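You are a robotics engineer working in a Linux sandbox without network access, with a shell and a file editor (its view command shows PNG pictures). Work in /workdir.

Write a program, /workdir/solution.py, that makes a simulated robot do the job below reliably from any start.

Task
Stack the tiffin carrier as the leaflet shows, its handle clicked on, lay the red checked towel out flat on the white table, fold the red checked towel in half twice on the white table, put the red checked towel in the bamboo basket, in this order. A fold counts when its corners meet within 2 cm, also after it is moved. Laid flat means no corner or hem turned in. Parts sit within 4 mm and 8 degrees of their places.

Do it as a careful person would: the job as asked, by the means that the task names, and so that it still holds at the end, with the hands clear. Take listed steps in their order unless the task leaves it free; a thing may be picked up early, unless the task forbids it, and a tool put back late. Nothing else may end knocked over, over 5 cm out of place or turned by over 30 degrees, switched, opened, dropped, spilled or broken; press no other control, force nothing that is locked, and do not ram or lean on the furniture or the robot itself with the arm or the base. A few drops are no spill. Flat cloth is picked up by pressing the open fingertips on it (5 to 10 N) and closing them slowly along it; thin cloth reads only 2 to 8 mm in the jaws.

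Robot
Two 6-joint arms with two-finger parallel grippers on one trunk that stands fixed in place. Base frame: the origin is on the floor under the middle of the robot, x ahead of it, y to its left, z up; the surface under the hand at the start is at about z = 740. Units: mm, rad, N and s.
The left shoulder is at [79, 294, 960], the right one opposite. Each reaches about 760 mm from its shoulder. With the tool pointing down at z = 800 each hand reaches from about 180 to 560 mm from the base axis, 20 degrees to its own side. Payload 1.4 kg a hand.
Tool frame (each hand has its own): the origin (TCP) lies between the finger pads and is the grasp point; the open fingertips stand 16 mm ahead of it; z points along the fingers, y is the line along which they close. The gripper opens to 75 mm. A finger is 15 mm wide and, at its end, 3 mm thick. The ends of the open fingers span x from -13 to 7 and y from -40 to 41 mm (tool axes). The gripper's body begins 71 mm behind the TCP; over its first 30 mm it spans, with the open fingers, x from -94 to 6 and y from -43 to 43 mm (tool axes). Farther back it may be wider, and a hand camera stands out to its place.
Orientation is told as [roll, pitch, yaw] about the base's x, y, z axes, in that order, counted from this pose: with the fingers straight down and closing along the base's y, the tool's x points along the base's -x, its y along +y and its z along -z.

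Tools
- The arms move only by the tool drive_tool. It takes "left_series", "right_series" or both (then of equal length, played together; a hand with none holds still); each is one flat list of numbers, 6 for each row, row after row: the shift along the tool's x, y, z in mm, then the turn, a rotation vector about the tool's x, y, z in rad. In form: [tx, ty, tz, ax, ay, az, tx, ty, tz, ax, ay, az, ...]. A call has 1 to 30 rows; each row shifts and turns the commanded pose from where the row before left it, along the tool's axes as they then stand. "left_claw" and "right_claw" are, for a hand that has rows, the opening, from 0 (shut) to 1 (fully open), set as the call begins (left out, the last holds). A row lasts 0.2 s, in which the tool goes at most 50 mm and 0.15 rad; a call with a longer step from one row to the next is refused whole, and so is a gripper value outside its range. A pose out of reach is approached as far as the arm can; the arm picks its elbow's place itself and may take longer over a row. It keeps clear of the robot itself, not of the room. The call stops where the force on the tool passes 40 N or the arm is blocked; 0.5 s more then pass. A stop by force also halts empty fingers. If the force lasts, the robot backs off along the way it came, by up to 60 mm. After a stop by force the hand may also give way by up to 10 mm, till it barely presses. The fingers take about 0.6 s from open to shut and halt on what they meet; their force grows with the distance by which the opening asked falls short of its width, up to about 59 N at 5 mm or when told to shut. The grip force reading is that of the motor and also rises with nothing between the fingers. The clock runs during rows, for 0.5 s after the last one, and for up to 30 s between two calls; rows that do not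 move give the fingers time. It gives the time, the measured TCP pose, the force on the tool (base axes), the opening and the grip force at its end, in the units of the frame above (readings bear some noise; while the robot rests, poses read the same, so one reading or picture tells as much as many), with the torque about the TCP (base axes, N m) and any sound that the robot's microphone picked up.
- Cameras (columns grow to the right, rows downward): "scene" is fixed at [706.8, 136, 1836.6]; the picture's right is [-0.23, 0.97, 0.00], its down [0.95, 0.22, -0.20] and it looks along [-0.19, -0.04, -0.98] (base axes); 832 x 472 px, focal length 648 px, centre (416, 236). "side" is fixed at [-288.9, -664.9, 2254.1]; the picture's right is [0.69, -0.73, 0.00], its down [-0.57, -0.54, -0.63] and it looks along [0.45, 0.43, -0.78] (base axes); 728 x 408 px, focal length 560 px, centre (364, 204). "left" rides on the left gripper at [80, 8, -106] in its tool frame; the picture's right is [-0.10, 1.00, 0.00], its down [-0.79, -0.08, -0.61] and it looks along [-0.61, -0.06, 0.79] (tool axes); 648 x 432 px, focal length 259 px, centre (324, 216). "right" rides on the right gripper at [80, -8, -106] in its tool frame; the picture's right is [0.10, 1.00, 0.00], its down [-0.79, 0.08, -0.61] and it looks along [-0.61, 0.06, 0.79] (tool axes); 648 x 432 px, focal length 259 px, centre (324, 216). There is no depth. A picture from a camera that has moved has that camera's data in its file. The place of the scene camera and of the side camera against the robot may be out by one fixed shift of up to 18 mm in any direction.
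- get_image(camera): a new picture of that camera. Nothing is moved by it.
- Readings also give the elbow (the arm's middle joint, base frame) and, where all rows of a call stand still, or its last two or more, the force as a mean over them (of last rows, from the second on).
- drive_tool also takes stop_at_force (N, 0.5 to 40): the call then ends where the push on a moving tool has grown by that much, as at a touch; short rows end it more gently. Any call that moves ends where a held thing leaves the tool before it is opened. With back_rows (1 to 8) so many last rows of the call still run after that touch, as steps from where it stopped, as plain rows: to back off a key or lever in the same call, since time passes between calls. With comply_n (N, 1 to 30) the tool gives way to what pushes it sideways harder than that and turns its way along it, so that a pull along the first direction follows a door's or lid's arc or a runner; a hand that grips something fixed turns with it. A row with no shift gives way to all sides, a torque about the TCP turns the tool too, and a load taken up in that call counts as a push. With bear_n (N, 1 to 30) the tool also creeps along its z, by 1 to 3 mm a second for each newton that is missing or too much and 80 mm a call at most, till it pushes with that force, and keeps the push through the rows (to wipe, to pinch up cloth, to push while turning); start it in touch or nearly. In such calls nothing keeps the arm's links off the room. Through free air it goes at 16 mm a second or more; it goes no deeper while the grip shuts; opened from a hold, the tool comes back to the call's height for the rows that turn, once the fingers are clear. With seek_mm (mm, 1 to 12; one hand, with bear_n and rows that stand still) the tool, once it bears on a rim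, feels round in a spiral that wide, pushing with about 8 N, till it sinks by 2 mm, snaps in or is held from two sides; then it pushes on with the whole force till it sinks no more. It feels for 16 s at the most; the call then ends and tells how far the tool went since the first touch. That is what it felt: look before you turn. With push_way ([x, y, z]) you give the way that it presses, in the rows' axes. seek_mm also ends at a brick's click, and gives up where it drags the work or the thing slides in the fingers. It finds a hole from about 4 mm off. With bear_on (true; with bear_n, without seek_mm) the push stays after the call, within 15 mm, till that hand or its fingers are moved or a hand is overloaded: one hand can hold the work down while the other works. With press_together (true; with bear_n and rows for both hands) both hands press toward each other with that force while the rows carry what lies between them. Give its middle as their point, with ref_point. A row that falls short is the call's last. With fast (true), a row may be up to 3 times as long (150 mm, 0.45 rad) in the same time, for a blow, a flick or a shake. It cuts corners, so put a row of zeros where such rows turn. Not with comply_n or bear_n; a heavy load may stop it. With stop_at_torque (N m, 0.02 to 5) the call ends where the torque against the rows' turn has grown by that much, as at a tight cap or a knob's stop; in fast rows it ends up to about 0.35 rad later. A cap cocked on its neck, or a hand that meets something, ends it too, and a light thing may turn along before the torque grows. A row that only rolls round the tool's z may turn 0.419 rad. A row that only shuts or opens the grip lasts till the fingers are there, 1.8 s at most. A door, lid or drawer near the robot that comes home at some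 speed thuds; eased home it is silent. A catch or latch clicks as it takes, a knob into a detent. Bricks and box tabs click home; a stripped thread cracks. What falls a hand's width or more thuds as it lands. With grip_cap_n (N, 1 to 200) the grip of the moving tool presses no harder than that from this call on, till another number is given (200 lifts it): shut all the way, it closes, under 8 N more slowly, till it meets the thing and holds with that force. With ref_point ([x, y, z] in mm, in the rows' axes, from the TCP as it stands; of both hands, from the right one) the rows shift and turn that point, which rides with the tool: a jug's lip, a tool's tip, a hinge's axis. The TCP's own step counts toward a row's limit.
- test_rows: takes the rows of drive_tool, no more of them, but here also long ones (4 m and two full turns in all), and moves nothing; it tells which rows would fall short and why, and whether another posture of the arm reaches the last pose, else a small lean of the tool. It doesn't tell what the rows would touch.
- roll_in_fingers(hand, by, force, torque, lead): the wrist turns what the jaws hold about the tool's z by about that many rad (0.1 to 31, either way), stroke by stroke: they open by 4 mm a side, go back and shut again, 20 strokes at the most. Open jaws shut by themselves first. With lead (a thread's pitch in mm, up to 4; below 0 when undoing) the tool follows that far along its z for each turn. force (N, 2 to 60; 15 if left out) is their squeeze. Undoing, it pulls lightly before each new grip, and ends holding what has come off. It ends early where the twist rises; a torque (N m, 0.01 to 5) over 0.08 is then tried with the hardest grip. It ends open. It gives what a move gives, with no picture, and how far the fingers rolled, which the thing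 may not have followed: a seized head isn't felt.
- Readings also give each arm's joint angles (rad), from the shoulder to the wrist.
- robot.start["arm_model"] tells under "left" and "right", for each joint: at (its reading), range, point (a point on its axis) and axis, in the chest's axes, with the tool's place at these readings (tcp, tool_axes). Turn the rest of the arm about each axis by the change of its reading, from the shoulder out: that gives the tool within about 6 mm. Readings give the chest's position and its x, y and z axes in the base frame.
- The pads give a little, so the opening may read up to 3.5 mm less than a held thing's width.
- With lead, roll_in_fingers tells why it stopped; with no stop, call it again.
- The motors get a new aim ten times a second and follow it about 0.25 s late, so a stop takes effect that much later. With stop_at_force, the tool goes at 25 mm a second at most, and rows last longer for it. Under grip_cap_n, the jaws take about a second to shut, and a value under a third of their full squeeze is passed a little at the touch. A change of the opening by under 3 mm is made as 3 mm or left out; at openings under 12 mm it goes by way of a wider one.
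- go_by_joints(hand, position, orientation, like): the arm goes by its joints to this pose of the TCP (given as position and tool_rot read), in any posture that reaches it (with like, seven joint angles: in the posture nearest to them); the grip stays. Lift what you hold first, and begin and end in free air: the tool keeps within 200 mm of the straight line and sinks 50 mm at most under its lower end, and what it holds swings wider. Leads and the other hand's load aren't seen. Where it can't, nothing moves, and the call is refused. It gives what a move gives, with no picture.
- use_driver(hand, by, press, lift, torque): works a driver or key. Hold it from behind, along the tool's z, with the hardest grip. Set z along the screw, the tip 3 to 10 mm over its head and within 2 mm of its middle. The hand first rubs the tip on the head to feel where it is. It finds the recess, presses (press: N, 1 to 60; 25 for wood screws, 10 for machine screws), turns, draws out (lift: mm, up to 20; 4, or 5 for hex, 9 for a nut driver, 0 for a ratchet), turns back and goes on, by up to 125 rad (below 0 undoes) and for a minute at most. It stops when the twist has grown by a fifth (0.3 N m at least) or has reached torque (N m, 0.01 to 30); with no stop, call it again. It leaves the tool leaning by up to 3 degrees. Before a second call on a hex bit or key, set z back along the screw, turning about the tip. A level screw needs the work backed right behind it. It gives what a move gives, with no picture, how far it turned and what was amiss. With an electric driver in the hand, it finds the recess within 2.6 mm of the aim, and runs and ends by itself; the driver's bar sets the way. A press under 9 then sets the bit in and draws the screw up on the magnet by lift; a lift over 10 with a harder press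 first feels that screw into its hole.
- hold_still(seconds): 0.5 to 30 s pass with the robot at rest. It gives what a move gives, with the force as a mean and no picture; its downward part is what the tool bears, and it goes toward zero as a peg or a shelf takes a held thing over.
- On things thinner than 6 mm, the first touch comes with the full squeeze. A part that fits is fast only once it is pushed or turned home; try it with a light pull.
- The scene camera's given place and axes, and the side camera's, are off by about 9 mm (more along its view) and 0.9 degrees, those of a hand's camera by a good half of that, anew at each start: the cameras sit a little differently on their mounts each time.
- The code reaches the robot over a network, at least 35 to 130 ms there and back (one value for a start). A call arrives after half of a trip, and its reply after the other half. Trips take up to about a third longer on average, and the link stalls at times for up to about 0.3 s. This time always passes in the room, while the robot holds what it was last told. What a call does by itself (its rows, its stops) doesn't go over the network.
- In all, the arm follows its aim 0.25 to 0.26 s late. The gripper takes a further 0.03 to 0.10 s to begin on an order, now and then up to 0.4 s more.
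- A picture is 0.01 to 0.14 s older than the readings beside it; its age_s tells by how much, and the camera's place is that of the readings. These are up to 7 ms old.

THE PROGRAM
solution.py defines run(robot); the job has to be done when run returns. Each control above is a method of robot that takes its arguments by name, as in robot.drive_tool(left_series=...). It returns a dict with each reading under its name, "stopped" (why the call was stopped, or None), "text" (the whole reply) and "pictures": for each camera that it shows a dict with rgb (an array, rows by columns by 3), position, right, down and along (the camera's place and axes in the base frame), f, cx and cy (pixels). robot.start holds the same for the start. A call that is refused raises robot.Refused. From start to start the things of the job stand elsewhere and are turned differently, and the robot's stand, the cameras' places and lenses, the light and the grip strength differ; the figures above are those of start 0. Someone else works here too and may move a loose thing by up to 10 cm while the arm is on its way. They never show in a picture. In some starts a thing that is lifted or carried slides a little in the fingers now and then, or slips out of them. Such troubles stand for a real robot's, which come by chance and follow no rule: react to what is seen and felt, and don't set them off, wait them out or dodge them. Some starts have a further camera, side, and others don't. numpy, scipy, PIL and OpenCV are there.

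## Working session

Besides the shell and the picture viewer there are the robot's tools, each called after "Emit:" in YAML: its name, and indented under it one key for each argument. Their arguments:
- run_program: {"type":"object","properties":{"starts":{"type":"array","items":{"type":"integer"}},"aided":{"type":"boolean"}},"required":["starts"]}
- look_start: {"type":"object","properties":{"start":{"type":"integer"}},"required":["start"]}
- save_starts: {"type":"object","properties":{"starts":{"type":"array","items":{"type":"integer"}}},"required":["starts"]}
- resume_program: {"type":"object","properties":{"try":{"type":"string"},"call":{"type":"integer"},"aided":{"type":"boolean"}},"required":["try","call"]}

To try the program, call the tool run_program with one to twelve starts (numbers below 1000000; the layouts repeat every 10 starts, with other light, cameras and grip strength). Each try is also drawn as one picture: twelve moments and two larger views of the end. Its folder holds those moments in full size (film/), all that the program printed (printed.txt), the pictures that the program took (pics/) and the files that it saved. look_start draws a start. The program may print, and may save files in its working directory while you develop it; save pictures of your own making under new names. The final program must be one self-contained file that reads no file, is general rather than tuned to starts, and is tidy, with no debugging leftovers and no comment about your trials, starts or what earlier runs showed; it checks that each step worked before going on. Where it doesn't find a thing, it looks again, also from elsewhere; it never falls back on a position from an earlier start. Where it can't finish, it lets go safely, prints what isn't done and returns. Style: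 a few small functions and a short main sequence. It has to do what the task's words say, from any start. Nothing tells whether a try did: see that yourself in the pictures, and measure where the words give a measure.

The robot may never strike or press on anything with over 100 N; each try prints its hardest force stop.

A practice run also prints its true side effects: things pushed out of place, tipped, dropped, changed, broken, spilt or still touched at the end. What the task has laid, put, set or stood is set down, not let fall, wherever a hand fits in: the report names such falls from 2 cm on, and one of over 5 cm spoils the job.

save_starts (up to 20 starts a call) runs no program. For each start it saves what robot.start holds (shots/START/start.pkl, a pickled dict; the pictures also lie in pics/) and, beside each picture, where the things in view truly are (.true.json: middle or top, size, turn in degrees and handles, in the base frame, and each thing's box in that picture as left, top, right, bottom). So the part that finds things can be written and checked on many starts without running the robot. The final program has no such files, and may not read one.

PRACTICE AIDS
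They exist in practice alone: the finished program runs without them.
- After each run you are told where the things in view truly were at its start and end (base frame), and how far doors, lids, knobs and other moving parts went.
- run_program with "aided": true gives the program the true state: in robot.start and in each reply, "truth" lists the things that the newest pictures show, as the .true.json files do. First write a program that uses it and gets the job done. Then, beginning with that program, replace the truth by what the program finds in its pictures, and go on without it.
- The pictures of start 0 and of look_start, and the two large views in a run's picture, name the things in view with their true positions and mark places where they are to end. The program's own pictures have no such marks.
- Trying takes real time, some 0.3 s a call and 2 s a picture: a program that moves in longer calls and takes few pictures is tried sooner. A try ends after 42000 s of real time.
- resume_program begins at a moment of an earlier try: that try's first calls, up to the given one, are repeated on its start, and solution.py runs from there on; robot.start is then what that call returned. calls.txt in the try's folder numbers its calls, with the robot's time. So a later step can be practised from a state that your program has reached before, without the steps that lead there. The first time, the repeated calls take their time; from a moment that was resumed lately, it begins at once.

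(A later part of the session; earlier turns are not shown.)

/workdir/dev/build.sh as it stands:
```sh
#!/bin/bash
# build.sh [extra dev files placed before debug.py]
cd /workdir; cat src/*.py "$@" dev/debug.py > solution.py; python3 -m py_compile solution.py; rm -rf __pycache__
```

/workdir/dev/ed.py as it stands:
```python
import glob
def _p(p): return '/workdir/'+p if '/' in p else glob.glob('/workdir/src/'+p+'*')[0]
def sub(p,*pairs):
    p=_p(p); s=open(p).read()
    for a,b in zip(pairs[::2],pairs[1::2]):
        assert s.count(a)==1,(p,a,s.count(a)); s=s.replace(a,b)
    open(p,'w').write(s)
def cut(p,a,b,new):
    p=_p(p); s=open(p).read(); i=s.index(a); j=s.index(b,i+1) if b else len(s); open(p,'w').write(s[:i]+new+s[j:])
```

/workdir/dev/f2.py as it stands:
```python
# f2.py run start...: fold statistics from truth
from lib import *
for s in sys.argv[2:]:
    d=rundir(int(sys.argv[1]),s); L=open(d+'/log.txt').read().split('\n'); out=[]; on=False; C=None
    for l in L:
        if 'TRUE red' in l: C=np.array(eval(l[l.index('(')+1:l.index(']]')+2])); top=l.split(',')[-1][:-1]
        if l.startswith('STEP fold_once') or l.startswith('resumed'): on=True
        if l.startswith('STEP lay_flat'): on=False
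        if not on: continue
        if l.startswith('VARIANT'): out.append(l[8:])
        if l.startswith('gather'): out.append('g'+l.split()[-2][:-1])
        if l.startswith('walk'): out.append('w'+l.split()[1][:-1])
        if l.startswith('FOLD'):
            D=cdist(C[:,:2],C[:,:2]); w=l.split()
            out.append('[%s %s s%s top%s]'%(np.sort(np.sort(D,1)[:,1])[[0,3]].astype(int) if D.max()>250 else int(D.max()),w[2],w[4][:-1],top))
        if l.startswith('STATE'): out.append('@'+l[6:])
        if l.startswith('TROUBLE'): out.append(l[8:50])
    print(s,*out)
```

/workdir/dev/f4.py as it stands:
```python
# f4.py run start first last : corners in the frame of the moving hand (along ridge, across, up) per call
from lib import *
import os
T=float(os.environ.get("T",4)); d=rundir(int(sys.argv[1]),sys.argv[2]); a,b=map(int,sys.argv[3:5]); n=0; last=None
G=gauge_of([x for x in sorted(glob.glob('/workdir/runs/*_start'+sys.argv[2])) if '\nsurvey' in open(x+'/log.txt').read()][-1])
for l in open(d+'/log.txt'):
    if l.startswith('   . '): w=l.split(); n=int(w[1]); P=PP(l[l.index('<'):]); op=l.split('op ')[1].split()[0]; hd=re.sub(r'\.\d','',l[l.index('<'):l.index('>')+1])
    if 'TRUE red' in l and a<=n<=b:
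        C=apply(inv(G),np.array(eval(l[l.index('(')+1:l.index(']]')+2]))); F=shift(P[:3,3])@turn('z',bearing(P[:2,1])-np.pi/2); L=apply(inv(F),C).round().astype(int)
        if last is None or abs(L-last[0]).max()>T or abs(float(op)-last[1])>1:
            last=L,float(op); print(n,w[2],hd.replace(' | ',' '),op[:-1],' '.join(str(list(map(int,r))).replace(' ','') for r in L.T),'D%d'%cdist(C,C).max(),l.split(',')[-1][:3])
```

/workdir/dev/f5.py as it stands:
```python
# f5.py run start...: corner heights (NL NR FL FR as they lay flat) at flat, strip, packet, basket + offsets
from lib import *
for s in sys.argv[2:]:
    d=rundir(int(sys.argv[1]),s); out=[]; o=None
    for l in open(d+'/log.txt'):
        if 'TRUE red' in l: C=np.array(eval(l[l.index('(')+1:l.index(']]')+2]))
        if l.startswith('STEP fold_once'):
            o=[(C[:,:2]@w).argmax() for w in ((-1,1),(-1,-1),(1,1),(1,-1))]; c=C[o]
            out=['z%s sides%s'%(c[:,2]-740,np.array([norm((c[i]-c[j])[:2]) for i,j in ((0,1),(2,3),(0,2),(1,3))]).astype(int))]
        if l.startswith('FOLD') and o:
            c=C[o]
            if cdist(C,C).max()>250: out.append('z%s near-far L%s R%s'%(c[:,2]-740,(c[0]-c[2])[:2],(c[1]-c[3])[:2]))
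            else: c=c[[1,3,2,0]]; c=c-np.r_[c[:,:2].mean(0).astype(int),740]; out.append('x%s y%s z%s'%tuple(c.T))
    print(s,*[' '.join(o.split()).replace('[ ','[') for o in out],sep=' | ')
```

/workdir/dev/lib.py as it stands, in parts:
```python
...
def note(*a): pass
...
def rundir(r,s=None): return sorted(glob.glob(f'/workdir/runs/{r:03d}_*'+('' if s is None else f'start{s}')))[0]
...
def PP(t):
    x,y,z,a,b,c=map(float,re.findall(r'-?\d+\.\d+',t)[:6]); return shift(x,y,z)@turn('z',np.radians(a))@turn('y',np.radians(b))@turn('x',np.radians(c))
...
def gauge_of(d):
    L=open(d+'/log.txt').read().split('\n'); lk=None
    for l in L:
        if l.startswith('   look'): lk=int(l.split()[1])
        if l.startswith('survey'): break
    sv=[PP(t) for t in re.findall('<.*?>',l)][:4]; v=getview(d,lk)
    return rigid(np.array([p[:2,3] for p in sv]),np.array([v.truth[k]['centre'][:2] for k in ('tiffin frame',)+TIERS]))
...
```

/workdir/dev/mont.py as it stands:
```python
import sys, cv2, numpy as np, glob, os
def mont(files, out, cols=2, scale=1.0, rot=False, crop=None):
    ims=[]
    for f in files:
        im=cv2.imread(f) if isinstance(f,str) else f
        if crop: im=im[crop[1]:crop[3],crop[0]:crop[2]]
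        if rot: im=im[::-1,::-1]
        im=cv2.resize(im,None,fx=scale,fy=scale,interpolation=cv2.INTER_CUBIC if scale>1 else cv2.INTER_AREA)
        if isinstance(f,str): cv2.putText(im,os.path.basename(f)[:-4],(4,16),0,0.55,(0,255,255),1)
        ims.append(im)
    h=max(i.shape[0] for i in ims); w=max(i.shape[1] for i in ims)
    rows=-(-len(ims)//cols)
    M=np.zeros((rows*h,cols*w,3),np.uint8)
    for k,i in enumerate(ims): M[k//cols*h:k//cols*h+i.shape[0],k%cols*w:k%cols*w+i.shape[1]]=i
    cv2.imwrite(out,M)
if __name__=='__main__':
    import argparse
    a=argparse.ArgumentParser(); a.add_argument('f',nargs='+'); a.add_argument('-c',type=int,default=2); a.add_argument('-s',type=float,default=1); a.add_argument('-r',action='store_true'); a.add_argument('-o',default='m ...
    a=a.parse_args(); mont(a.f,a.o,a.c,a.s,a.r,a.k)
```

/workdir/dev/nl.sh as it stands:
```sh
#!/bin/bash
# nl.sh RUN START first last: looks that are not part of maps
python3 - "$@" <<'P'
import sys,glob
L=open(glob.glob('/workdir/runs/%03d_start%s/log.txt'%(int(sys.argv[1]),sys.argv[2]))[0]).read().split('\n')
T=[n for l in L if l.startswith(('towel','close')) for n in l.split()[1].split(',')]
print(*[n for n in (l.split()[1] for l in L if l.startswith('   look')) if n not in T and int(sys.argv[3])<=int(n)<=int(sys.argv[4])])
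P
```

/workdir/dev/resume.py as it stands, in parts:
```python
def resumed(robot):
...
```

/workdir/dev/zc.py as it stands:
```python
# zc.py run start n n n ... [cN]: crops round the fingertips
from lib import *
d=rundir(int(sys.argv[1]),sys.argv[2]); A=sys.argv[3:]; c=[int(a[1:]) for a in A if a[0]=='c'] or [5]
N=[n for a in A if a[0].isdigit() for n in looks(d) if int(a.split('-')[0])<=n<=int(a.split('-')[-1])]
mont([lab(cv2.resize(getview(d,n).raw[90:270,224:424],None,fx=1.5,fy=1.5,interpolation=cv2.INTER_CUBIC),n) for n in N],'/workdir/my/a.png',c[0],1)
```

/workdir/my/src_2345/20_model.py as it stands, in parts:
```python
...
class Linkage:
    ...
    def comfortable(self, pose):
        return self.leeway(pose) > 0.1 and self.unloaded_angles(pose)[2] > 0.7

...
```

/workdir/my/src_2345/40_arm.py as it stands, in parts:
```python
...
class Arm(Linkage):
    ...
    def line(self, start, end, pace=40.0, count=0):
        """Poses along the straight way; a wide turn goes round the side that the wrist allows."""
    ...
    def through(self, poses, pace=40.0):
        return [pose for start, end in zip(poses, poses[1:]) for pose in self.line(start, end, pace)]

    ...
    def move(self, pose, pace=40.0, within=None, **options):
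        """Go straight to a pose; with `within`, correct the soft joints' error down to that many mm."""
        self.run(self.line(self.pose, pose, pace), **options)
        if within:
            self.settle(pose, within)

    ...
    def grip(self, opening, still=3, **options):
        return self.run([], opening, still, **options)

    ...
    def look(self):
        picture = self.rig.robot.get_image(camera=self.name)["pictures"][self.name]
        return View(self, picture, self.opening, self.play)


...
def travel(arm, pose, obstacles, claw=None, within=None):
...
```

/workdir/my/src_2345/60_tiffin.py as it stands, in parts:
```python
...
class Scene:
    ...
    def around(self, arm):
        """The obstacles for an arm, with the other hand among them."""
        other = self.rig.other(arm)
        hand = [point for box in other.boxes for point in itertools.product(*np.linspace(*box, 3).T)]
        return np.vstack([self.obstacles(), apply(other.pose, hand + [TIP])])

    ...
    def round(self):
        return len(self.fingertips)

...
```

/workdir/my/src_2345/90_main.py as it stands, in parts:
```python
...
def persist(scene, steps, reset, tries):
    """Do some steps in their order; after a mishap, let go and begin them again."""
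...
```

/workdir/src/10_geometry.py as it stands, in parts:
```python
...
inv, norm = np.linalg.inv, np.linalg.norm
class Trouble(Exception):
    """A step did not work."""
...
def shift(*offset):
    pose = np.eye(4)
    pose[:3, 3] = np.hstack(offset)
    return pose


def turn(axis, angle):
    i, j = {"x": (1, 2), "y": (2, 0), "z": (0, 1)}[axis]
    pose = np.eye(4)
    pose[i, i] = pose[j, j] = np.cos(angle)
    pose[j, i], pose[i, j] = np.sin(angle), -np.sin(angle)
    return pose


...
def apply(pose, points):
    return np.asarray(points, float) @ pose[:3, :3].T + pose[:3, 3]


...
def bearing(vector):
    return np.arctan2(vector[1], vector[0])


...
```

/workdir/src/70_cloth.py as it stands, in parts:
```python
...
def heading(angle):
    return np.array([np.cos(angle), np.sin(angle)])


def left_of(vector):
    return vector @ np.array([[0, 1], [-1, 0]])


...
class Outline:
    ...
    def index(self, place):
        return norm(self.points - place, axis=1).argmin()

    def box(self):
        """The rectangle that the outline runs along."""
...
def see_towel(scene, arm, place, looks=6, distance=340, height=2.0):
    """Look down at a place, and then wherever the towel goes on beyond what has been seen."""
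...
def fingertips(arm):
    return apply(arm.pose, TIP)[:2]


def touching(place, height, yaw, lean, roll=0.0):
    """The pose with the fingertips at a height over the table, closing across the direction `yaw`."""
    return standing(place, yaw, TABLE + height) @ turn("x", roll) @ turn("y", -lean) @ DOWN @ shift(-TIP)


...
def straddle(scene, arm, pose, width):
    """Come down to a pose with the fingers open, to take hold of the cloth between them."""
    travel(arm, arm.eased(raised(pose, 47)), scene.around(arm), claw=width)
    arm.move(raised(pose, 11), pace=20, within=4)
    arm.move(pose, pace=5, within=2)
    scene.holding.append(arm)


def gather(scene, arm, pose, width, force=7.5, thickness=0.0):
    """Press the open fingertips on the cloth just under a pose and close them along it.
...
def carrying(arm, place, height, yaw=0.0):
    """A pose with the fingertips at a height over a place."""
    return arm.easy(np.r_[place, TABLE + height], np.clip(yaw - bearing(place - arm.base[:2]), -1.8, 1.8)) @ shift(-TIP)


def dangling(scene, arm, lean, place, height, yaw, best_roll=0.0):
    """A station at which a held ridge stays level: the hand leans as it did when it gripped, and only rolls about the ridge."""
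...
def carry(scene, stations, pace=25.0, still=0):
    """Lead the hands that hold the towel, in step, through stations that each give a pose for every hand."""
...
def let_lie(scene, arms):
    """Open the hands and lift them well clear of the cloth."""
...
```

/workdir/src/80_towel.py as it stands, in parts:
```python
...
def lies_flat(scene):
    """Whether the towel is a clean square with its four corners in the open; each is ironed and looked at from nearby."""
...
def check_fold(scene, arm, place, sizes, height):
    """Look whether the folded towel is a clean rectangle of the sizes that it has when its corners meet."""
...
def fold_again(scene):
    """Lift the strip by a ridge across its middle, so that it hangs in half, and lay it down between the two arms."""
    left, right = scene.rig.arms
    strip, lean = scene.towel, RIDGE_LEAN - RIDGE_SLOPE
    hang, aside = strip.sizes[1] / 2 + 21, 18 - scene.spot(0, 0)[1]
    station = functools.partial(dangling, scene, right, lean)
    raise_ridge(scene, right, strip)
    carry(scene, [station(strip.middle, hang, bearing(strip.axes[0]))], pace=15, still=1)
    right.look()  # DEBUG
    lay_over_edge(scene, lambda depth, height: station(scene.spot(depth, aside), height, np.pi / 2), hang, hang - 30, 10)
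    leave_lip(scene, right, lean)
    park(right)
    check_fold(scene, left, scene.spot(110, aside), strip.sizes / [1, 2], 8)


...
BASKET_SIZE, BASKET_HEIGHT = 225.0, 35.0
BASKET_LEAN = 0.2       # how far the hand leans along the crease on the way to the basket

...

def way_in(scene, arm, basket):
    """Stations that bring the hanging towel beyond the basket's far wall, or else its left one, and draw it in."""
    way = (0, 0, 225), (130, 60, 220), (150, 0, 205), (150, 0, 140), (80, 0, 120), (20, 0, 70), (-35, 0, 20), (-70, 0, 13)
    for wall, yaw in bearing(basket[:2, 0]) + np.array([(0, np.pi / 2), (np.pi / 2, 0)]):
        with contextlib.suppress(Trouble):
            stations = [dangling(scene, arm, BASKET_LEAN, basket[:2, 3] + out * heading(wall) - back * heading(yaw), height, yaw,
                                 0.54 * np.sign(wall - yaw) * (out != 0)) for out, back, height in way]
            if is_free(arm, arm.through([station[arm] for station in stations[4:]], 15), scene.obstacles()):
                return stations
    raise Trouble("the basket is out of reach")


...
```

View /workdir/my/a.png

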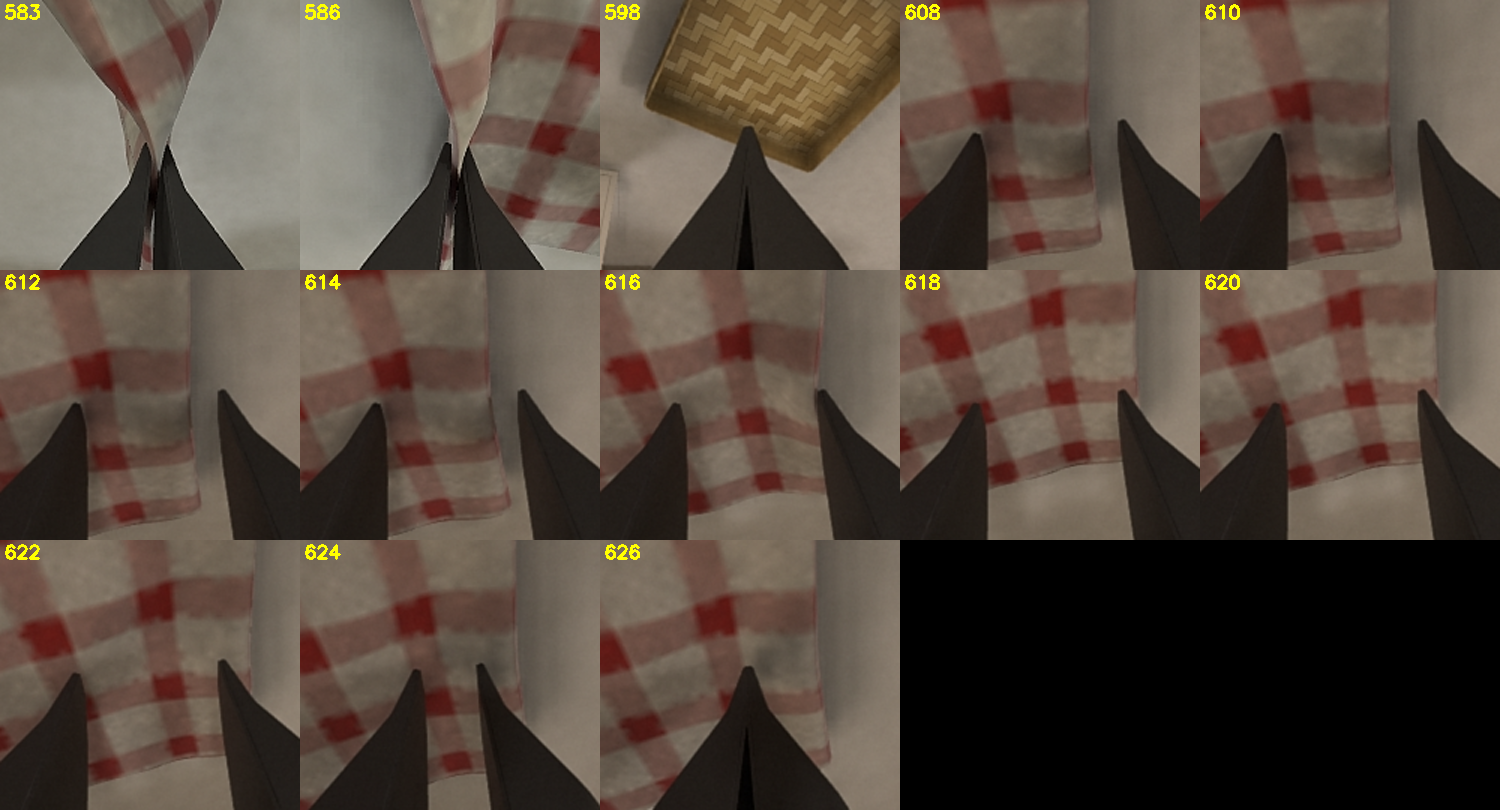

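```bash
cd /workdir/dev; cat > f6.py <<'EOF'
# f6.py run:start ... : corners in polar form about the fingertips (stack order on the table: bottom..top) through take, hang, landing
from lib import *
import os
for a in sys.argv[1:]:
    r,s=a.split(':'); d=rundir(int(r),s)
    G=gauge_of([x for x in sorted(glob.glob('/workdir/runs/*_start'+s)) if '\nsurvey' in open(x+'/log.txt').read()][-1])
    rows=[]; on=False; C=None; P=None
    for l in open(d+'/log.txt'):
        if l.startswith('STEP put_in'): on=True; o=np.argsort(C[:,2],kind='stable'); rows=[]
        if l.startswith('   . '): w=l.split(); n=int(w[1]); P=PP(l[l.index('<'):]); op=float(l.split('op ')[1].split()[0]); hd=re.sub(r'\.\d','',l[l.index('|')+2:l.index('>')]); rows.append([n,P,op,hd,C])
        if 'TRUE red' in l:
            C=apply(inv(G),np.array(eval(l[l.index('(')+1:l.index(']]')+2])))
            if rows: rows[-1][4]=C
        if on and l.startswith('TROUBLE'): break
    if not on: continue
    held=[i for i,x in enumerate(rows) if 0.5<x[2]<10]
    if not held: continue
    high=[i for i in held if rows[i][1][2,3]>920]; W=max(x[2] for x in rows[max(0,held[0]-9):held[0]])
    first=max(i for i in range(held[0]) if rows[i][2]>W-2)
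    print(a,'W%d'%W)
    for name,i in zip(('pre','took','hang','last','laid'),(first,held[0],*(high[:1]+high[-1:] or held[-1:]*2),held[-1])):
        n,P,op,hd,C=rows[i]; F=shift(P[:3,3])@turn('z',bearing(P[:2,1])-np.pi/2); L=apply(inv(F),C)[o]; R=norm(L,axis=1); A=abs(np.arcsin(L[:,0]/R))*172
        print('  %-4s %4.1f %-16s r%d%s t%d%s D%d'%(name,op,hd,R.mean(),np.round(R-R.mean()).astype(int),A.mean(),np.round(A-A.mean()).astype(int),cdist(C,C).max()))
EOF
python3 f6.py 42:62 42:65 42:67 42:68 42:71 44:65 45:69 46:65 47:65 49:65 51:65 2>&1 | sed 's/  */ /g; s/\[ /[/g'
```

```text
42:62 W52
 pre 52.0 y-91 p-17 r-0 r175[-5 3 3 -1] t86[1 -4 -1 4] D17
 took 3.2 y-91 p-16 r-1 r170[-5 3 3 -1] t88[1 -4 -1 4] D17
 hang 3.2 y-92 p-16 r2 r170[0 2 2 -3] t74[-1 -5 -4 10] D36
 last 3.2 y3 p-16 r17 r175[0 2 1 -3] t78[-1 -4 -4 9] D34
 laid 3.2 y8 p-18 r1 r167[2 1 1 -3] t95[-13 -4 1 16] D31
42:65 W40
 pre 40.0 y-97 p-16 r-0 r171[-8 5 -3 5] t89[14 -7 0 -7] D24
 took 3.8 y-97 p-16 r-1 r167[-7 5 -3 5] t92[14 -8 0 -6] D24
 hang 3.5 y-98 p-17 r3 r168[0 2 2 -4] t60[3 -1 -6 4] D41
 last 3.5 y-14 p-13 r38 r174[-2 1 1 -1] t62[4 -5 0 1] D27
 laid 3.5 y-4 p-18 r2 r158[2 0 1 -3] t89[-17 1 3 14] D33
42:67 W52
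 pre 52.2 y-93 p-20 r-0 r172[-7 1 6 0] t87[6 -6 -2 2] D18
 took 4.6 y-92 p-20 r-1 r160[-5 5 9 -10] t88[7 -7 -3 3] D25
 hang 3.5 y-94 p-18 r3 r168[-3 6 6 -10] t58[7 0 1 -8] D32
 last 3.5 y-10 p-18 r24 r167[-5 5 7 -7] t44[10 5 -2 -13] D30
 laid 3.5 y-3 p-21 r2 r166[2 7 4 -13] t80[4 -1 -2 -1] D20
42:68 W40
 pre 40.0 y-93 p-19 r-1 r177[-5 0 3 2] t86[3 -2 0 -1] D16
 took 3.7 y-93 p-19 r-2 r173[-5 1 3 2] t86[4 -1 -1 -2] D16
 hang 3.4 y-95 p-20 r3 r174[1 2 3 -5] t78[3 -2 -4 3] D29
 last 3.1 y3 p-16 r34 r172[-2 1 2 -1] t65[-2 -5 2 5] D48
 laid 3.4 y14 p-20 r1 r166[2 2 1 -6] t99[-12 -2 -1 14] D26
42:71 W52
 pre 52.2 y-95 p-19 r-0 r172[-6 -2 4 4] t88[3 2 -3 -1] D12
 took 3.8 y-95 p-20 r-1 r162[-2 2 5 -4] t87[4 3 -5 -1] D11
 hang 3.6 y-98 p-19 r6 r168[1 8 4 -12] t69[3 6 -4 -4] D53
 last 3.6 y-18 p-16 r35 r164[0 5 4 -9] t60[13 3 -7 -9] D44
 laid 3.4 y-8 p-21 r2 r160[7 8 3 -18] t70[-2 7 3 -8] D30
44:65 W46
 pre 46.2 y-100 p-16 r-0 r166[-5 -2 4 3] t87[2 -2 -1 0] D12
 took 3.0 y-100 p-17 r-1 r161[-2 0 6 -4] t92[1 -4 -2 5] D15
 hang 3.0 y-101 p-17 r3 r164[5 4 5 -14] t81[-10 -4 -3 17] D63
 last 3.0 y98 p-13 r-39 r164[10 5 5 -20] t37[-11 -9 -3 23] D84
 laid 2.7 y88 p-17 r-1 r162[0 3 6 -8] t93[-13 -16 -13 41] D53
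45:69 W46
 pre 46.2 y-97 p-26 r0 r177[5 -6 5 -3] t86[0 5 -4 -2] D17
 took 3.2 y-97 p-26 r1 r159[7 -4 8 -11] t98[-2 4 -6 5] D25
 hang 3.2 y-98 p-25 r2 r167[7 6 8 -21] t64[-5 -8 -6 19] D43
 last 3.2 y3 p-26 r-0 r164[7 5 8 -20] t52[-12 -10 -11 32] D54
 laid 3.2 y4 p-26 r-2 r158[5 9 5 -19] t64[-27 -9 -22 59] D78
46:65 W46
 pre 46.4 y-107 p-17 r5 r154[-9 -3 6 7] t95[6 -5 0 -1] D18
 took 2.7 y-107 p-17 r5 r159[-7 0 8 0] t95[4 -6 -4 6] D17
 hang 2.7 y-106 p-17 r-0 r164[6 7 6 -19] t44[-9 -7 -1 17] D39
 last 2.7 y98 p-13 r-38 r168[7 6 5 -18] t29[-14 -8 -3 26] D46
 laid 2.7 y87 p-17 r-2 r160[0 3 5 -8] t78[-15 -10 -12 37] D47
47:65 W62
 pre 62.1 y-103 p-17 r5 r167[-9 -4 6 6] t87[6 -4 -1 -1] D18
 took 5.7 y-103 p-17 r5 r166[-9 -4 6 6] t87[6 -4 -1 -1] D18
 hang 5.4 y-102 p-17 r-0 r168[1 3 1 -4] t58[-1 -1 -2 4] D48
 last 3.0 y98 p-13 r-39 r172[1 3 2 -6] t47[-20 1 6 13] D45
 laid 3.0 y88 p-18 r-3 r162[-8 1 2 5] t83[-8 6 -5 7] D21
49:65 W46
 pre 46.2 y-95 p-11 r9 r172[-6 -2 4 4] t85[9 -3 -3 -2] D17
 took 5.7 y-95 p-11 r9 r172[-6 -2 4 4] t84[9 -3 -3 -3] D18
 hang 2.7 y-94 p-10 r6 r177[0 3 2 -5] t61[3 0 -4 1] D39
 last 2.7 y95 p-8 r-42 r180[2 3 1 -6] t61[-2 -3 -1 7] D17
 laid 2.7 y87 p-11 r-2 r167[-7 1 2 5] t85[11 -6 -6 1] D19
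51:65 W50
 pre 50.2 y-99 p-11 r13 r169[-7 -2 5 4] t88[8 -1 -4 -3] D18
 took 3.0 y-99 p-11 r13 r169[-7 -1 4 3] t87[9 -1 -4 -4] D17
 hang 2.7 y-98 p-11 r6 r175[1 2 0 -4] t62[3 -1 -8 6] D28
 last 2.4 y94 p-8 r-41 r179[2 2 1 -6] t59[-2 -5 -4 10] D20
 laid 2.4 y93 p-10 r-33 r171[-1 0 3 -1] t90[-11 -7 -5 22] D32
```

```bash
cd /workdir/dev; cat > x26.py <<'EOF'
def leave_lip(scene, arm, lean):
    arm.look()
    let_lie(scene, [arm])
def flatten(scene, arm, packet, ahead, floor=0):
    aside = left_of(ahead); yaw = bearing(-aside)
    for side in (-55, 0, 55):
        edge = packet.middle + packet.sizes[0] / 2 * ahead + side * aside
        def at(u, h): return carrying(arm, edge + u * ahead, h + floor, yaw)
        travel(arm, at(-20, 55), scene.around(arm), claw=0)
        arm.move(at(-16, 27), pace=12, within=2); note('FLATTEN', side, arm.look().n)
        arm.run(arm.through([arm.pose, at(-3, 14), at(4, -3)], 4)); arm.look()
        arm.move(at(0, 55), pace=20)
def take_by_crease(scene, arm):
    packet = see_towel(scene, arm, scene.towel.middle, distance=400, height=12).box()
    flatten(scene, arm, packet, packet.axes[0])
    packet = see_towel(scene, arm, scene.towel.middle, distance=400, height=6).box()
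    note('packet', packet.middle, packet.sizes, packet.stray)
    edge, yaw = packet.middle + packet.sizes[0] / 2 * packet.axes[0], bearing(-packet.axes[1])
    roll, lean = next((roll, lean) for roll in (0.22, 0.15, 0.08) for lean in np.arange(BASKET_LEAN, 0.61, 0.05) if arm.comfortable(touching(edge - 14 * packet.axes[0], 5, yaw, lean, roll)))
    note('roll', roll, lean)
    def at(u, h, w=56): return touching(edge + (u - w / 2 * np.cos(roll)) * packet.axes[0], h + w / 2 * np.sin(roll), yaw, lean, roll)
    straddle(scene, arm, at(8, 2), 56)
    arm.look()
    arm.run(arm.through([arm.pose, at(6, -1), at(-5, 1), at(-40, 20), at(-50, 20)], 3)); arm.look()
    arm.move(at(-52, 8), pace=4); arm.look()
    arm.run(arm.line(arm.pose, at(-46, 7, 20), 6), 20); arm.look()
    arm.grip(0, 1)
    note('took', arm.opening, arm.look().n)
    place = fingertips(arm)
    carry(scene, [dangling(scene, arm, BASKET_LEAN, place - back * packet.axes[0], height, yaw) for back, height in ((15, 70), (45, 135), (55, 225))], pace=15)
    arm.look()
def run(robot):
    scene = resumed(robot)
    persist(scene, [fold_again, put_in_basket], lambda scene: None, tries=1)
EOF
./build.sh dev/resume.py dev/x26.py
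```

```text
(no output)
```

Emit:
resume_program:
  try: "042_start65"
  call: 554
  aided: true

```text
start 65: the program ran to its end; ended at 907 s after 92 calls; force stops 0; side effects: none; picture: runs/054_start65/film.png
truly, at the start (base frame, mm): tiffin frame middle [416.0, 352.0, 831.0], turned -90.0 degrees; rice tier middle [466.0, 29.0, 766.0], turned 1.0 degrees; rendang tier middle [439.0, 195.0, 766.0], turned 175.0 degrees; green bean tier middle [569.0, 353.0, 766.0], turned -97.0 degrees; tiffin lid middle [642.0, 22.0, 753.0], turned 119.0 degrees; tiffin handle middle [580.0, 185.0, 749.0], turned -99.0 degrees; red checked towel middle [466.0, -245.0, 760.0], its own corners [[522.0, -164.0, 751.0], [500.0, -269.0, 741.0], [382.0, -347.0, 741.0], [472.0, -179.0, 741.0]], 20% lying open; white table top [737.0, 340.0, 740.0], turned -90.0 degrees; towel basket top [479.0, 593.0, 744.0], turned -92.0 degrees
truly, at the end (base frame, mm): tiffin frame middle [416.0, 351.0, 831.0], turned -90.0 degrees; rice tier middle [415.0, 350.0, 770.0], turned 90.0 degrees; rendang tier middle [415.0, 350.0, 816.0], turned -89.0 degrees; green bean tier middle [415.0, 350.0, 862.0], turned -89.0 degrees; tiffin lid middle [417.0, 352.0, 895.0], turned 114.0 degrees; tiffin handle middle [416.0, 351.0, 923.0], turned 91.0 degrees; red checked towel middle [396.0, 27.0, 744.0], its own corners [[327.0, -63.0, 749.0], [330.0, -57.0, 741.0], [321.0, -54.0, 741.0], [320.0, -61.0, 744.0]], 26% lying open; white table top [737.0, 340.0, 740.0], turned -90.0 degrees; towel basket top [479.0, 593.0, 744.0], turned -92.0 degrees; bamboo basket middle [479.0, 593.0, 757.0], turned -92.0 degrees
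^^^^^^^^^^^^^^^^^^^^^^^^^^^^^^^^^^^^^^^^^^^^^^^^^^^^^^^^^^^^^^^^
  File "solution.py", line 1572, in carry
    raise Trouble("the towel has slipped out")
<run_path>.Trouble: the towel has slipped out
```

```bash
cd /workdir/dev; python3 f2.py 54 65; python3 zc.py 54 65 $(./nl.sh 54 65 598 722) c5; T=2 python3 f4.py 54 65 584 724; grep -E '^(packet|roll)' ../runs/054_start65/log.txt
```

```text
65 g3.0 w3.2 w3.0 w3.2 [13 [169.2,168.3] s21.4 top761] @594 the towel has slipped out (put_in_basket t
585 r <454 23 759 y91 p-6 r-3> 20.0 [-85,-79,-76,-83] [142,130,139,144] [-11,-18,-18,-17] D15 783
586 r <458 21 858 y91 p-7 r-5> 20.0 [-84,-77,-74,-82] [144,133,141,146] [-111,-118,-118,-117] D14 761
606 l <484 -33 743 y-90 p-7 r9> 0.0 [31,22,18,26] [-162,-159,-167,-170] [5,-2,-2,0] D15 760
608 l <478 -28 785 y-89 p-8 r10> 0.0 [34,25,21,30] [-157,-153,-161,-165] [-37,-44,-44,-42] D15 760
613 l <483 24 742 y-89 p-1 r2> 0.0 [89,81,76,84] [-159,-159,-167,-169] [8,-1,-1,2] D16 759
615 l <478 27 783 y-89 p-2 r4> 0.0 [91,83,79,87] [-154,-154,-162,-164] [-34,-42,-42,-40] D16 760
621 l <482 80 742 y-89 p-0 r0> 0.0 [143,135,132,139] [-158,-158,-166,-168] [8,-1,-1,2] D16 757
623 l <478 83 781 y-89 p0 r-0> 0.0 [146,139,135,142] [-154,-155,-163,-164] [-32,-40,-40,-38] D16 758
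634 l <408 26 757 y-92 p-10 r12> 56.4 [95,89,86,93] [-100,-97,-106,-107] [-9,-17,-17,-14] D13 759
packet [402.1,23.2] [168.9,170.8] 19.77
roll 0.22 0.20
```

View /workdir/my/a.png

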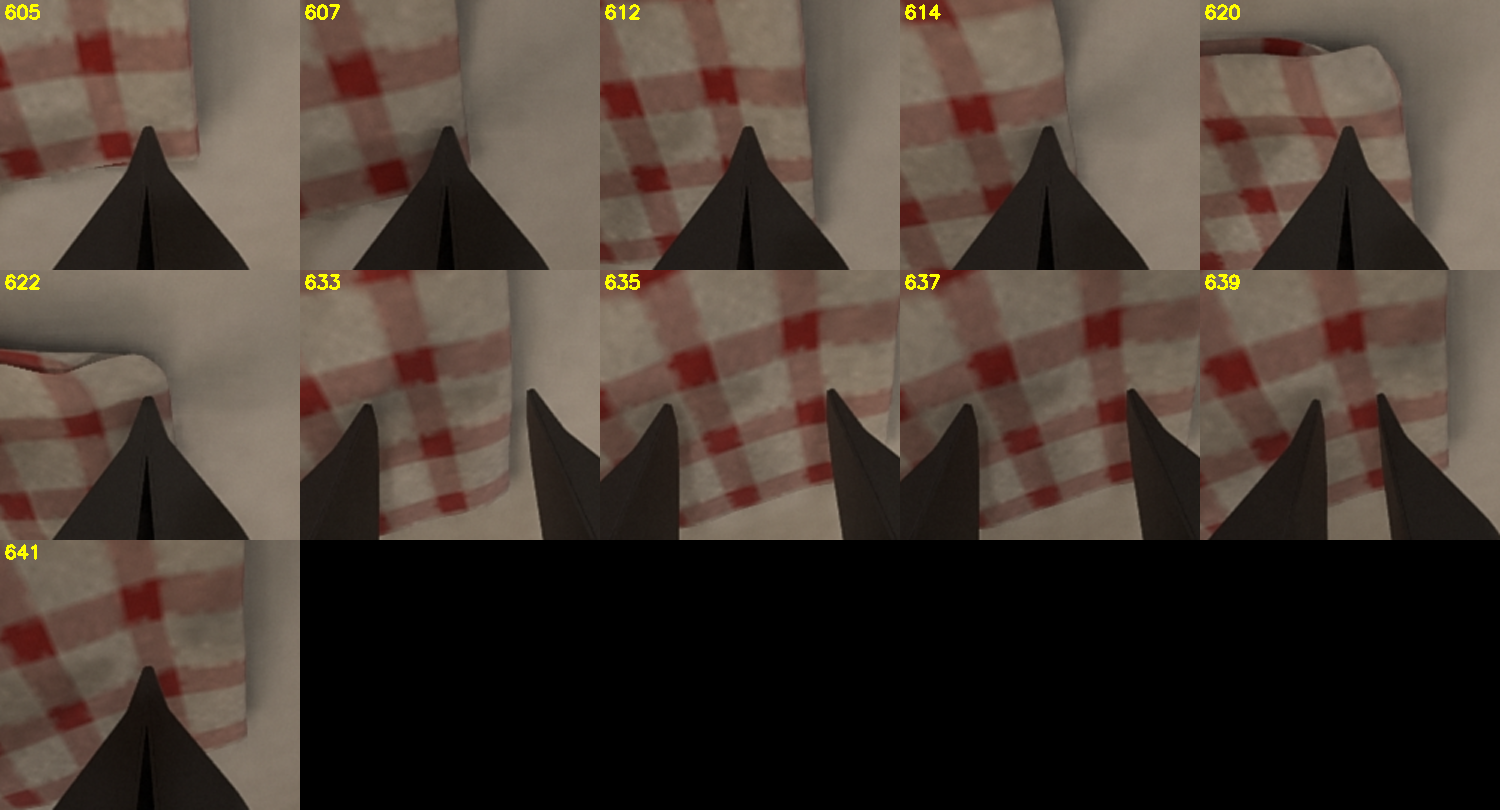

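```bash
cd /workdir/dev; for s in 61 68; do awk '/^STEP put_in/{f=1} f' ../runs/042_start$s/log.txt | grep -v TRUE | sed -n '5,24p' | cut -c1-130; echo; done; python3 f6.py 42:61 | sed 's/  */ /g'
```

```text
   . 775 l t1178 n10 <359.7 62.2 991.0 | y-37.1 p-11.8 r-0.1> F [2.8,-2.5,1.4] op 0.00
   look 776 left
   . 777 l t1179 n3 <289.9 116.4 993.8 | y-37.1 p-8.5 r-0.0> F [2.1,-1.2,1.9] op 0.00
   look 778 left
   . 779 l t1181 n4 <410.9 3.1 975.8 | y-39.1 p-19.4 r0.1> F [-3.3,2.2,-2.4] op 0.00
   look 780 left
towel 776,778,780 ([520.7,89.0] 0.84) ([354.5,103.8] 0.78) ([510.1,-78.0] 0.77) ([334.6,-61.7] 0.65)
   . 781 l t1183 n8 <513.9 1.5 794.3 | y-96.0 p-21.5 r2.9> F [7.3,-5.0,-0.9] op 40.00
   . 782 l t1184 n2 <511.0 8.2 760.1 | y-95.0 p-20.0 r-0.1> F [-6.8,4.3,0.5] op 40.00
   . 783 l t1186 n3 <510.7 6.7 747.7 | y-95.2 p-20.1 r0.1> F [-8.0,4.5,0.6] op 40.00
   . 784 l t1187 n4 <510.2 5.9 744.8 | y-95.0 p-20.3 r-0.0> F [3.1,-1.6,8.0] op 40.00
   look 785 left
   . 786 l t1189 n1 <506.7 6.0 744.2 | y-94.7 p-20.5 r-1.0> F [-0.5,0.1,6.7] op 2.00
   . 787 l t1190 n4 <510.9 5.0 747.6 | y-94.9 p-20.6 r-0.3> F [-3.2,2.0,-0.1] op 2.00
   look 788 left
gather left <510.6 8.2 763.7 | y-94.8 p-20.1 r0.0> 40 2.00 788
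   . 789 l t1195 n18 <440.6 14.5 955.1 | y-96.8 p-19.1 r6.2> F [-2.0,1.4,-1.5] op 2.00
   look 790 left
   . 791 l t1201 n30 <465.0 572.1 962.9 | y-10.3 p-20.1 r7.7> F [4.5,2.4,1.4] op 2.00
   . 792 l t1203 n6 <398.2 665.9 966.6 | y-11.4 p-20.6 r10.9> F [-0.4,-0.1,-1.1] op 2.00

   . 812 l t1162 n10 <376.4 66.9 997.1 | y-35.4 p-9.2 r-0.4> F [0.2,-0.9,0.2] op 0.00
   look 813 left
   . 814 l t1163 n2 <312.8 101.2 1000.2 | y-36.6 p-2.1 r-0.1> F [2.5,-1.8,1.7] op 0.00
   look 815 left
   . 816 l t1165 n4 <419.7 12.6 973.7 | y-37.5 p-20.3 r-0.2> F [-3.8,3.1,-3.3] op 0.00
   look 817 left
towel 813,815,817 ([357.8,115.1] 0.84) ([346.6,-49.6] 0.83) ([524.3,101.1] 0.82) ([514.5,-66.6] 0.75)
   . 818 l t1167 n8 <509.8 20.7 798.0 | y-94.8 p-19.7 r0.6> F [-3.3,1.3,-1.0] op 40.00
   . 819 l t1168 n3 <513.1 21.5 756.6 | y-94.1 p-19.9 r-0.6> F [-4.7,2.9,-0.4] op 40.00
   . 820 l t1169 n2 <516.4 20.2 748.3 | y-94.4 p-20.3 r0.4> F [2.6,-1.9,0.0] op 40.00
   . 821 l t1170 n1 <514.1 21.6 744.2 | y-94.3 p-20.1 r0.0> F [0.1,-0.8,-0.1] op 40.00
   . 822 l t1171 n1 <513.4 21.9 744.5 | y-94.2 p-20.1 r-0.1> F [-5.8,2.0,-0.4] op 40.00
   . 823 l t1172 n1 <512.9 22.2 746.7 | y-94.1 p-20.0 r-0.2> F [-1.2,0.5,0.2] op 40.00
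   . 824 l t1173 n4 <508.7 25.0 740.9 | y-93.6 p-19.4 r-1.5> F [0.9,-0.7,7.5] op 40.00
   look 825 left
   . 826 l t1174 n1 <505.0 25.8 741.5 | y-93.1 p-19.4 r-2.3> F [2.6,-0.4,4.7] op 3.70
   . 827 l t1176 n4 <509.6 23.4 745.7 | y-93.5 p-19.7 r-1.4> F [0.6,0.0,0.0] op 3.70
   look 828 left
gather left <514.5 22.0 763.7 | y-94.2 p-20.1 r0.0> 40 3.70 828
   . 829 l t1180 n18 <444.6 28.6 959.3 | y-95.7 p-20.0 r3.5> F [-0.1,0.8,-2.0] op 3.40

42:61 W40
 pre 40.0 y-95 p-20 r-0 r182[-5 3 3 -1] t80[ 3 -3 -3 4] D11
 took 2.0 y-94 p-20 r-1 r169[ -2 7 7 -13] t94[ -6 -13 -13 32] D48
 hang 2.0 y-96 p-19 r6 r191[-18 28 26 -35] t56[-10 -29 -27 66] D120
 last 2.0 y-18 p-16 r34 r209[-34 49 44 -59] t46[ 1 -12 -23 34] D208
 laid 2.0 y-7 p-20 r1 r111[ 37 -22 -28 13] t102[-59 42 -16 33] D157
```

```bash
cd /workdir/dev; cat > e.py <<'EOF'
from ed import *
cut('80_towel','def take_by_crease','def way_in','''def take_by_crease(scene, arm):
    """Pinch the folded towel at the very edge of its crease, where all its layers come along, and lift it."""
    for roll in (0, 0.06, 0.12):
        packet = see_towel(scene, arm, scene.towel.middle, distance=400, height=12).box()
        place, yaw = packet.middle + [packet.sizes[0] / 2 - 11, -GRIP_ASIDE] @ packet.axes, bearing(-packet.axes[1])
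        pose = next(filter(arm.comfortable, (touching(place, 7, yaw, lean, roll) for lean in np.arange(BASKET_LEAN, 0.61, 0.05))), None)
        if pose is None:
            raise Trouble("the folded towel is out of reach")
        gather(scene, arm, pose, 40, thickness=2.6)
        if arm.opening > 2.5:
            carry(scene, [dangling(scene, arm, BASKET_LEAN, place - back * packet.axes[0], height, yaw)
                          for back, height in ((15, 70), (55, 135), (70, 225))], pace=15)
            arm.look()  # DEBUG
            return
        let_lie(scene, [arm])
    raise Trouble("the fingers do not catch the folded towel")


''')
sub('80_towel','hang, hang - 30, 10)','hang, hang - 38, 10)','BASKET_LEAN = 0.2 ','GRIP_ASIDE = 12.0       # how far from its middle, toward the loose corners, the crease is held\nBASKET_LEAN = 0.2 ')
EOF
python3 e.py; cat > x26.py <<'EOF'
def flatten(scene, arm, packet, ahead, aside, floor=0):
    for side in (55, 0):
        edge = packet.middle + packet.sizes[0] / 2 * ahead + side * aside
        def at(u, h): return carrying(arm, edge + u * ahead, h + floor, np.pi / 2)
        travel(arm, at(-20, 65), scene.around(arm), claw=0)
        arm.move(at(-16, 27), pace=12, within=2); note('FLATTEN', side, arm.look().n)
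        arm.run(arm.through([arm.pose, at(-3, 14), at(4, -3)], 4)); arm.look()
        arm.move(at(0, 65), pace=20)
def way_in(scene, arm, basket):
    yaw = bearing(basket[:2, 0])
    way = (-90, 0, 225), (-140, 30, 220), (-150, 0, 205), (-150, 0, 140), (-80, 0, 120), (-20, 0, 70), (35, 0, 25), (62, 0, 15)
    return [dangling(scene, arm, BASKET_LEAN, basket[:2, 3] + out * heading(yaw) - (back - GRIP_ASIDE) * heading(yaw + np.pi / 2), height, yaw + np.pi / 2) for out, back, height in way]
def run(robot):
    scene = resumed(robot)
    if scene.towel.sizes[0] > 250:
        note('flat', lies_flat(scene))
        persist(scene, [fold_once], lambda scene: None, tries=1)
    persist(scene, [fold_again, put_in_basket], lambda scene: None, tries=1)
    flatten(scene, scene.rig.left, scene.towel, *scene.towel.axes, 4)
    check_fold(scene, scene.rig.left, scene.towel.middle, scene.towel.sizes, 12)
EOF
./build.sh dev/resume.py dev/x26.py
```

```text
(no output)
```

Emit:
resume_program:
  try: "042_start65"
  call: 554
  aided: true

```text
start 65: the program ran to its end; ended at 925 s after 107 calls; force stops 0; side effects: none; picture: runs/055_start65/film.png
truly, at the start (base frame, mm): tiffin frame middle [416.0, 352.0, 831.0], turned -90.0 degrees; rice tier middle [466.0, 29.0, 766.0], turned 1.0 degrees; rendang tier middle [439.0, 195.0, 766.0], turned 175.0 degrees; green bean tier middle [569.0, 353.0, 766.0], turned -97.0 degrees; tiffin lid middle [642.0, 22.0, 753.0], turned 119.0 degrees; tiffin handle middle [580.0, 185.0, 749.0], turned -99.0 degrees; red checked towel middle [466.0, -245.0, 760.0], its own corners [[522.0, -164.0, 751.0], [500.0, -269.0, 741.0], [382.0, -347.0, 741.0], [472.0, -179.0, 741.0]], 20% lying open; white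 table top [737.0, 340.0, 740.0], turned -90.0 degrees; towel basket top [479.0, 593.0, 744.0], turned -92.0 degrees
truly, at the end (base frame, mm): tiffin frame middle [416.0, 351.0, 831.0], turned -90.0 degrees; rice tier middle [415.0, 350.0, 770.0], turned 90.0 degrees; rendang tier middle [415.0, 350.0, 816.0], turned -89.0 degrees; green bean tier middle [415.0, 350.0, 862.0], turned -89.0 degrees; tiffin lid middle [417.0, 352.0, 895.0], turned 114.0 degrees; tiffin handle middle [416.0, 351.0, 923.0], turned 91.0 degrees; red checked towel middle [485.0, 609.0, 749.0], its own corners [[449.0, 703.0, 765.0], [397.0, 685.0, 752.0], [403.0, 687.0, 748.0], [405.0, 688.0, 747.0]], 28% lying open; white table top [737.0, 340.0, 740.0], turned -90.0 degrees; towel basket top [479.0, 593.0, 744.0], turned -92.0 degrees; bamboo basket middle [479.0, 593.0, 757.0], turned -92.0 degrees
```

Emit:
resume_program:
  try: "042_start69"
  call: 536
  aided: true

```text
start 69: the program ran to its end; ended at 1006 s after 225 calls; force stops 0; side effects: none; picture: runs/056_start69/film.png
truly, at the start (base frame, mm): tiffin frame middle [420.0, 250.0, 831.0], turned -90.0 degrees; rice tier middle [441.0, -83.0, 766.0], turned 21.0 degrees; rendang tier middle [404.0, 87.0, 766.0], turned 93.0 degrees; green bean tier middle [560.0, 250.0, 766.0], turned -90.0 degrees; tiffin lid middle [610.0, -94.0, 753.0], turned -95.0 degrees; tiffin handle middle [571.0, 71.0, 749.0], turned -92.0 degrees; red checked towel middle [569.0, -303.0, 762.0], its own corners [[670.0, -248.0, 750.0], [600.0, -325.0, 741.0], [478.0, -380.0, 741.0], [575.0, -252.0, 776.0]], 21% lying open; white table top [737.0, 240.0, 740.0], turned -90.0 degrees; towel basket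 top [465.0, 463.0, 744.0], turned -88.0 degrees; bamboo basket middle [465.0, 463.0, 757.0], turned -88.0 degrees
truly, at the end (base frame, mm): tiffin frame middle [421.0, 252.0, 831.0], turned -91.0 degrees; rice tier middle [421.0, 253.0, 770.0], turned -90.0 degrees; rendang tier middle [421.0, 252.0, 816.0], turned -91.0 degrees; green bean tier middle [420.0, 252.0, 862.0], turned -91.0 degrees; tiffin lid middle [421.0, 253.0, 895.0], turned -80.0 degrees; tiffin handle middle [421.0, 252.0, 923.0], turned 89.0 degrees; red checked towel middle [472.0, 455.0, 752.0], its own corners [[374.0, 502.0, 745.0], [376.0, 487.0, 750.0], [369.0, 516.0, 745.0], [399.0, 525.0, 745.0]], 26% lying open; white table top [737.0, 240.0, 740.0], turned -90.0 degrees; towel basket top [465.0, 463.0, 744.0], turned -88.0 degrees; bamboo basket middle [465.0, 463.0, 757.0], turned -88.0 degrees
```

```bash
cd /workdir/dev; python3 f2.py 55 65; python3 f2.py 56 69; python3 f5.py 56 69; python3 f6.py 55:65 56:69 | sed 's/  */ /g; s/\[ /[/g'; grep -H real ../runs/05[56]*/log.txt
```

```text
65 g4.9 w3.5 w3.5 w3.5 [13 [166.7,163.6] s18.2 top760] @598 g3.0 [59 [178.8,171.4] s15.9 top766] @635 [55 [176.9,171.9] s16.1 top765] @661
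69 @547 g2.5 g2.5 [[5 7] [171.1,331.8] s6.6 top752] @663 g3.5 w3.2 w3.5 w3.8 [23 [171.3,168.1] s8.2 top758] @707 g3.0 [44 [173.0,165.3] s4.7 top777] @741 [44 [173.1,162.9] s3.5 top775] @761
69 | z[10 1 1 1] sides[332 336 333 337] | z[12 3 1 1] near-far L[2 -7] R[-5 -1] | x[12 -1 -8 0] y[-8 -5 4 7] z[1 1 3 15] | x[-11 -3 -5 21] y[9 -20 -5 17] z[5 10 5 5] | x[-10 -3 -5 20] y[9 -20 -5 18] z[5 10 5 5]
55:65 W40
 pre 40.0 y-82 p-11 r-1 r162[-6 -2 4 4] t80[6 -4 -2 -1] D14
 took 3.5 y-82 p-11 r-1 r154[-3 2 7 -6] t86[3 -7 -5 9] D19
 hang 3.0 y-84 p-10 r9 r160[3 5 6 -14] t88[-9 -13 -13 34] D55
 last 2.7 y87 p-11 r-0 r165[4 5 4 -13] t91[-14 -14 -15 43] D61
 laid 3.0 y90 p-12 r-14 r154[12 6 5 -23] t88[-19 -10 -8 36] D59
56:69 W40
 pre 40.0 y-90 p-22 r-0 r165[3 -7 6 -2] t82[3 13 -8 -8] D23
 took 3.2 y-90 p-22 r-1 r154[6 -4 9 -11] t89[1 11 -10 -2] D25
 hang 3.0 y-92 p-10 r10 r163[5 2 7 -14] t61[-3 9 -8 1] D29
 last 3.0 y92 p-12 r-0 r162[3 6 6 -15] t57[-5 13 -10 1] D60
 laid 3.0 y91 p-10 r0 r146[-1 13 4 -15] t46[-25 6 -8 26] D43
../runs/055_start65/log.txt:real 352.06
../runs/056_start69/log.txt:real 692.56
```

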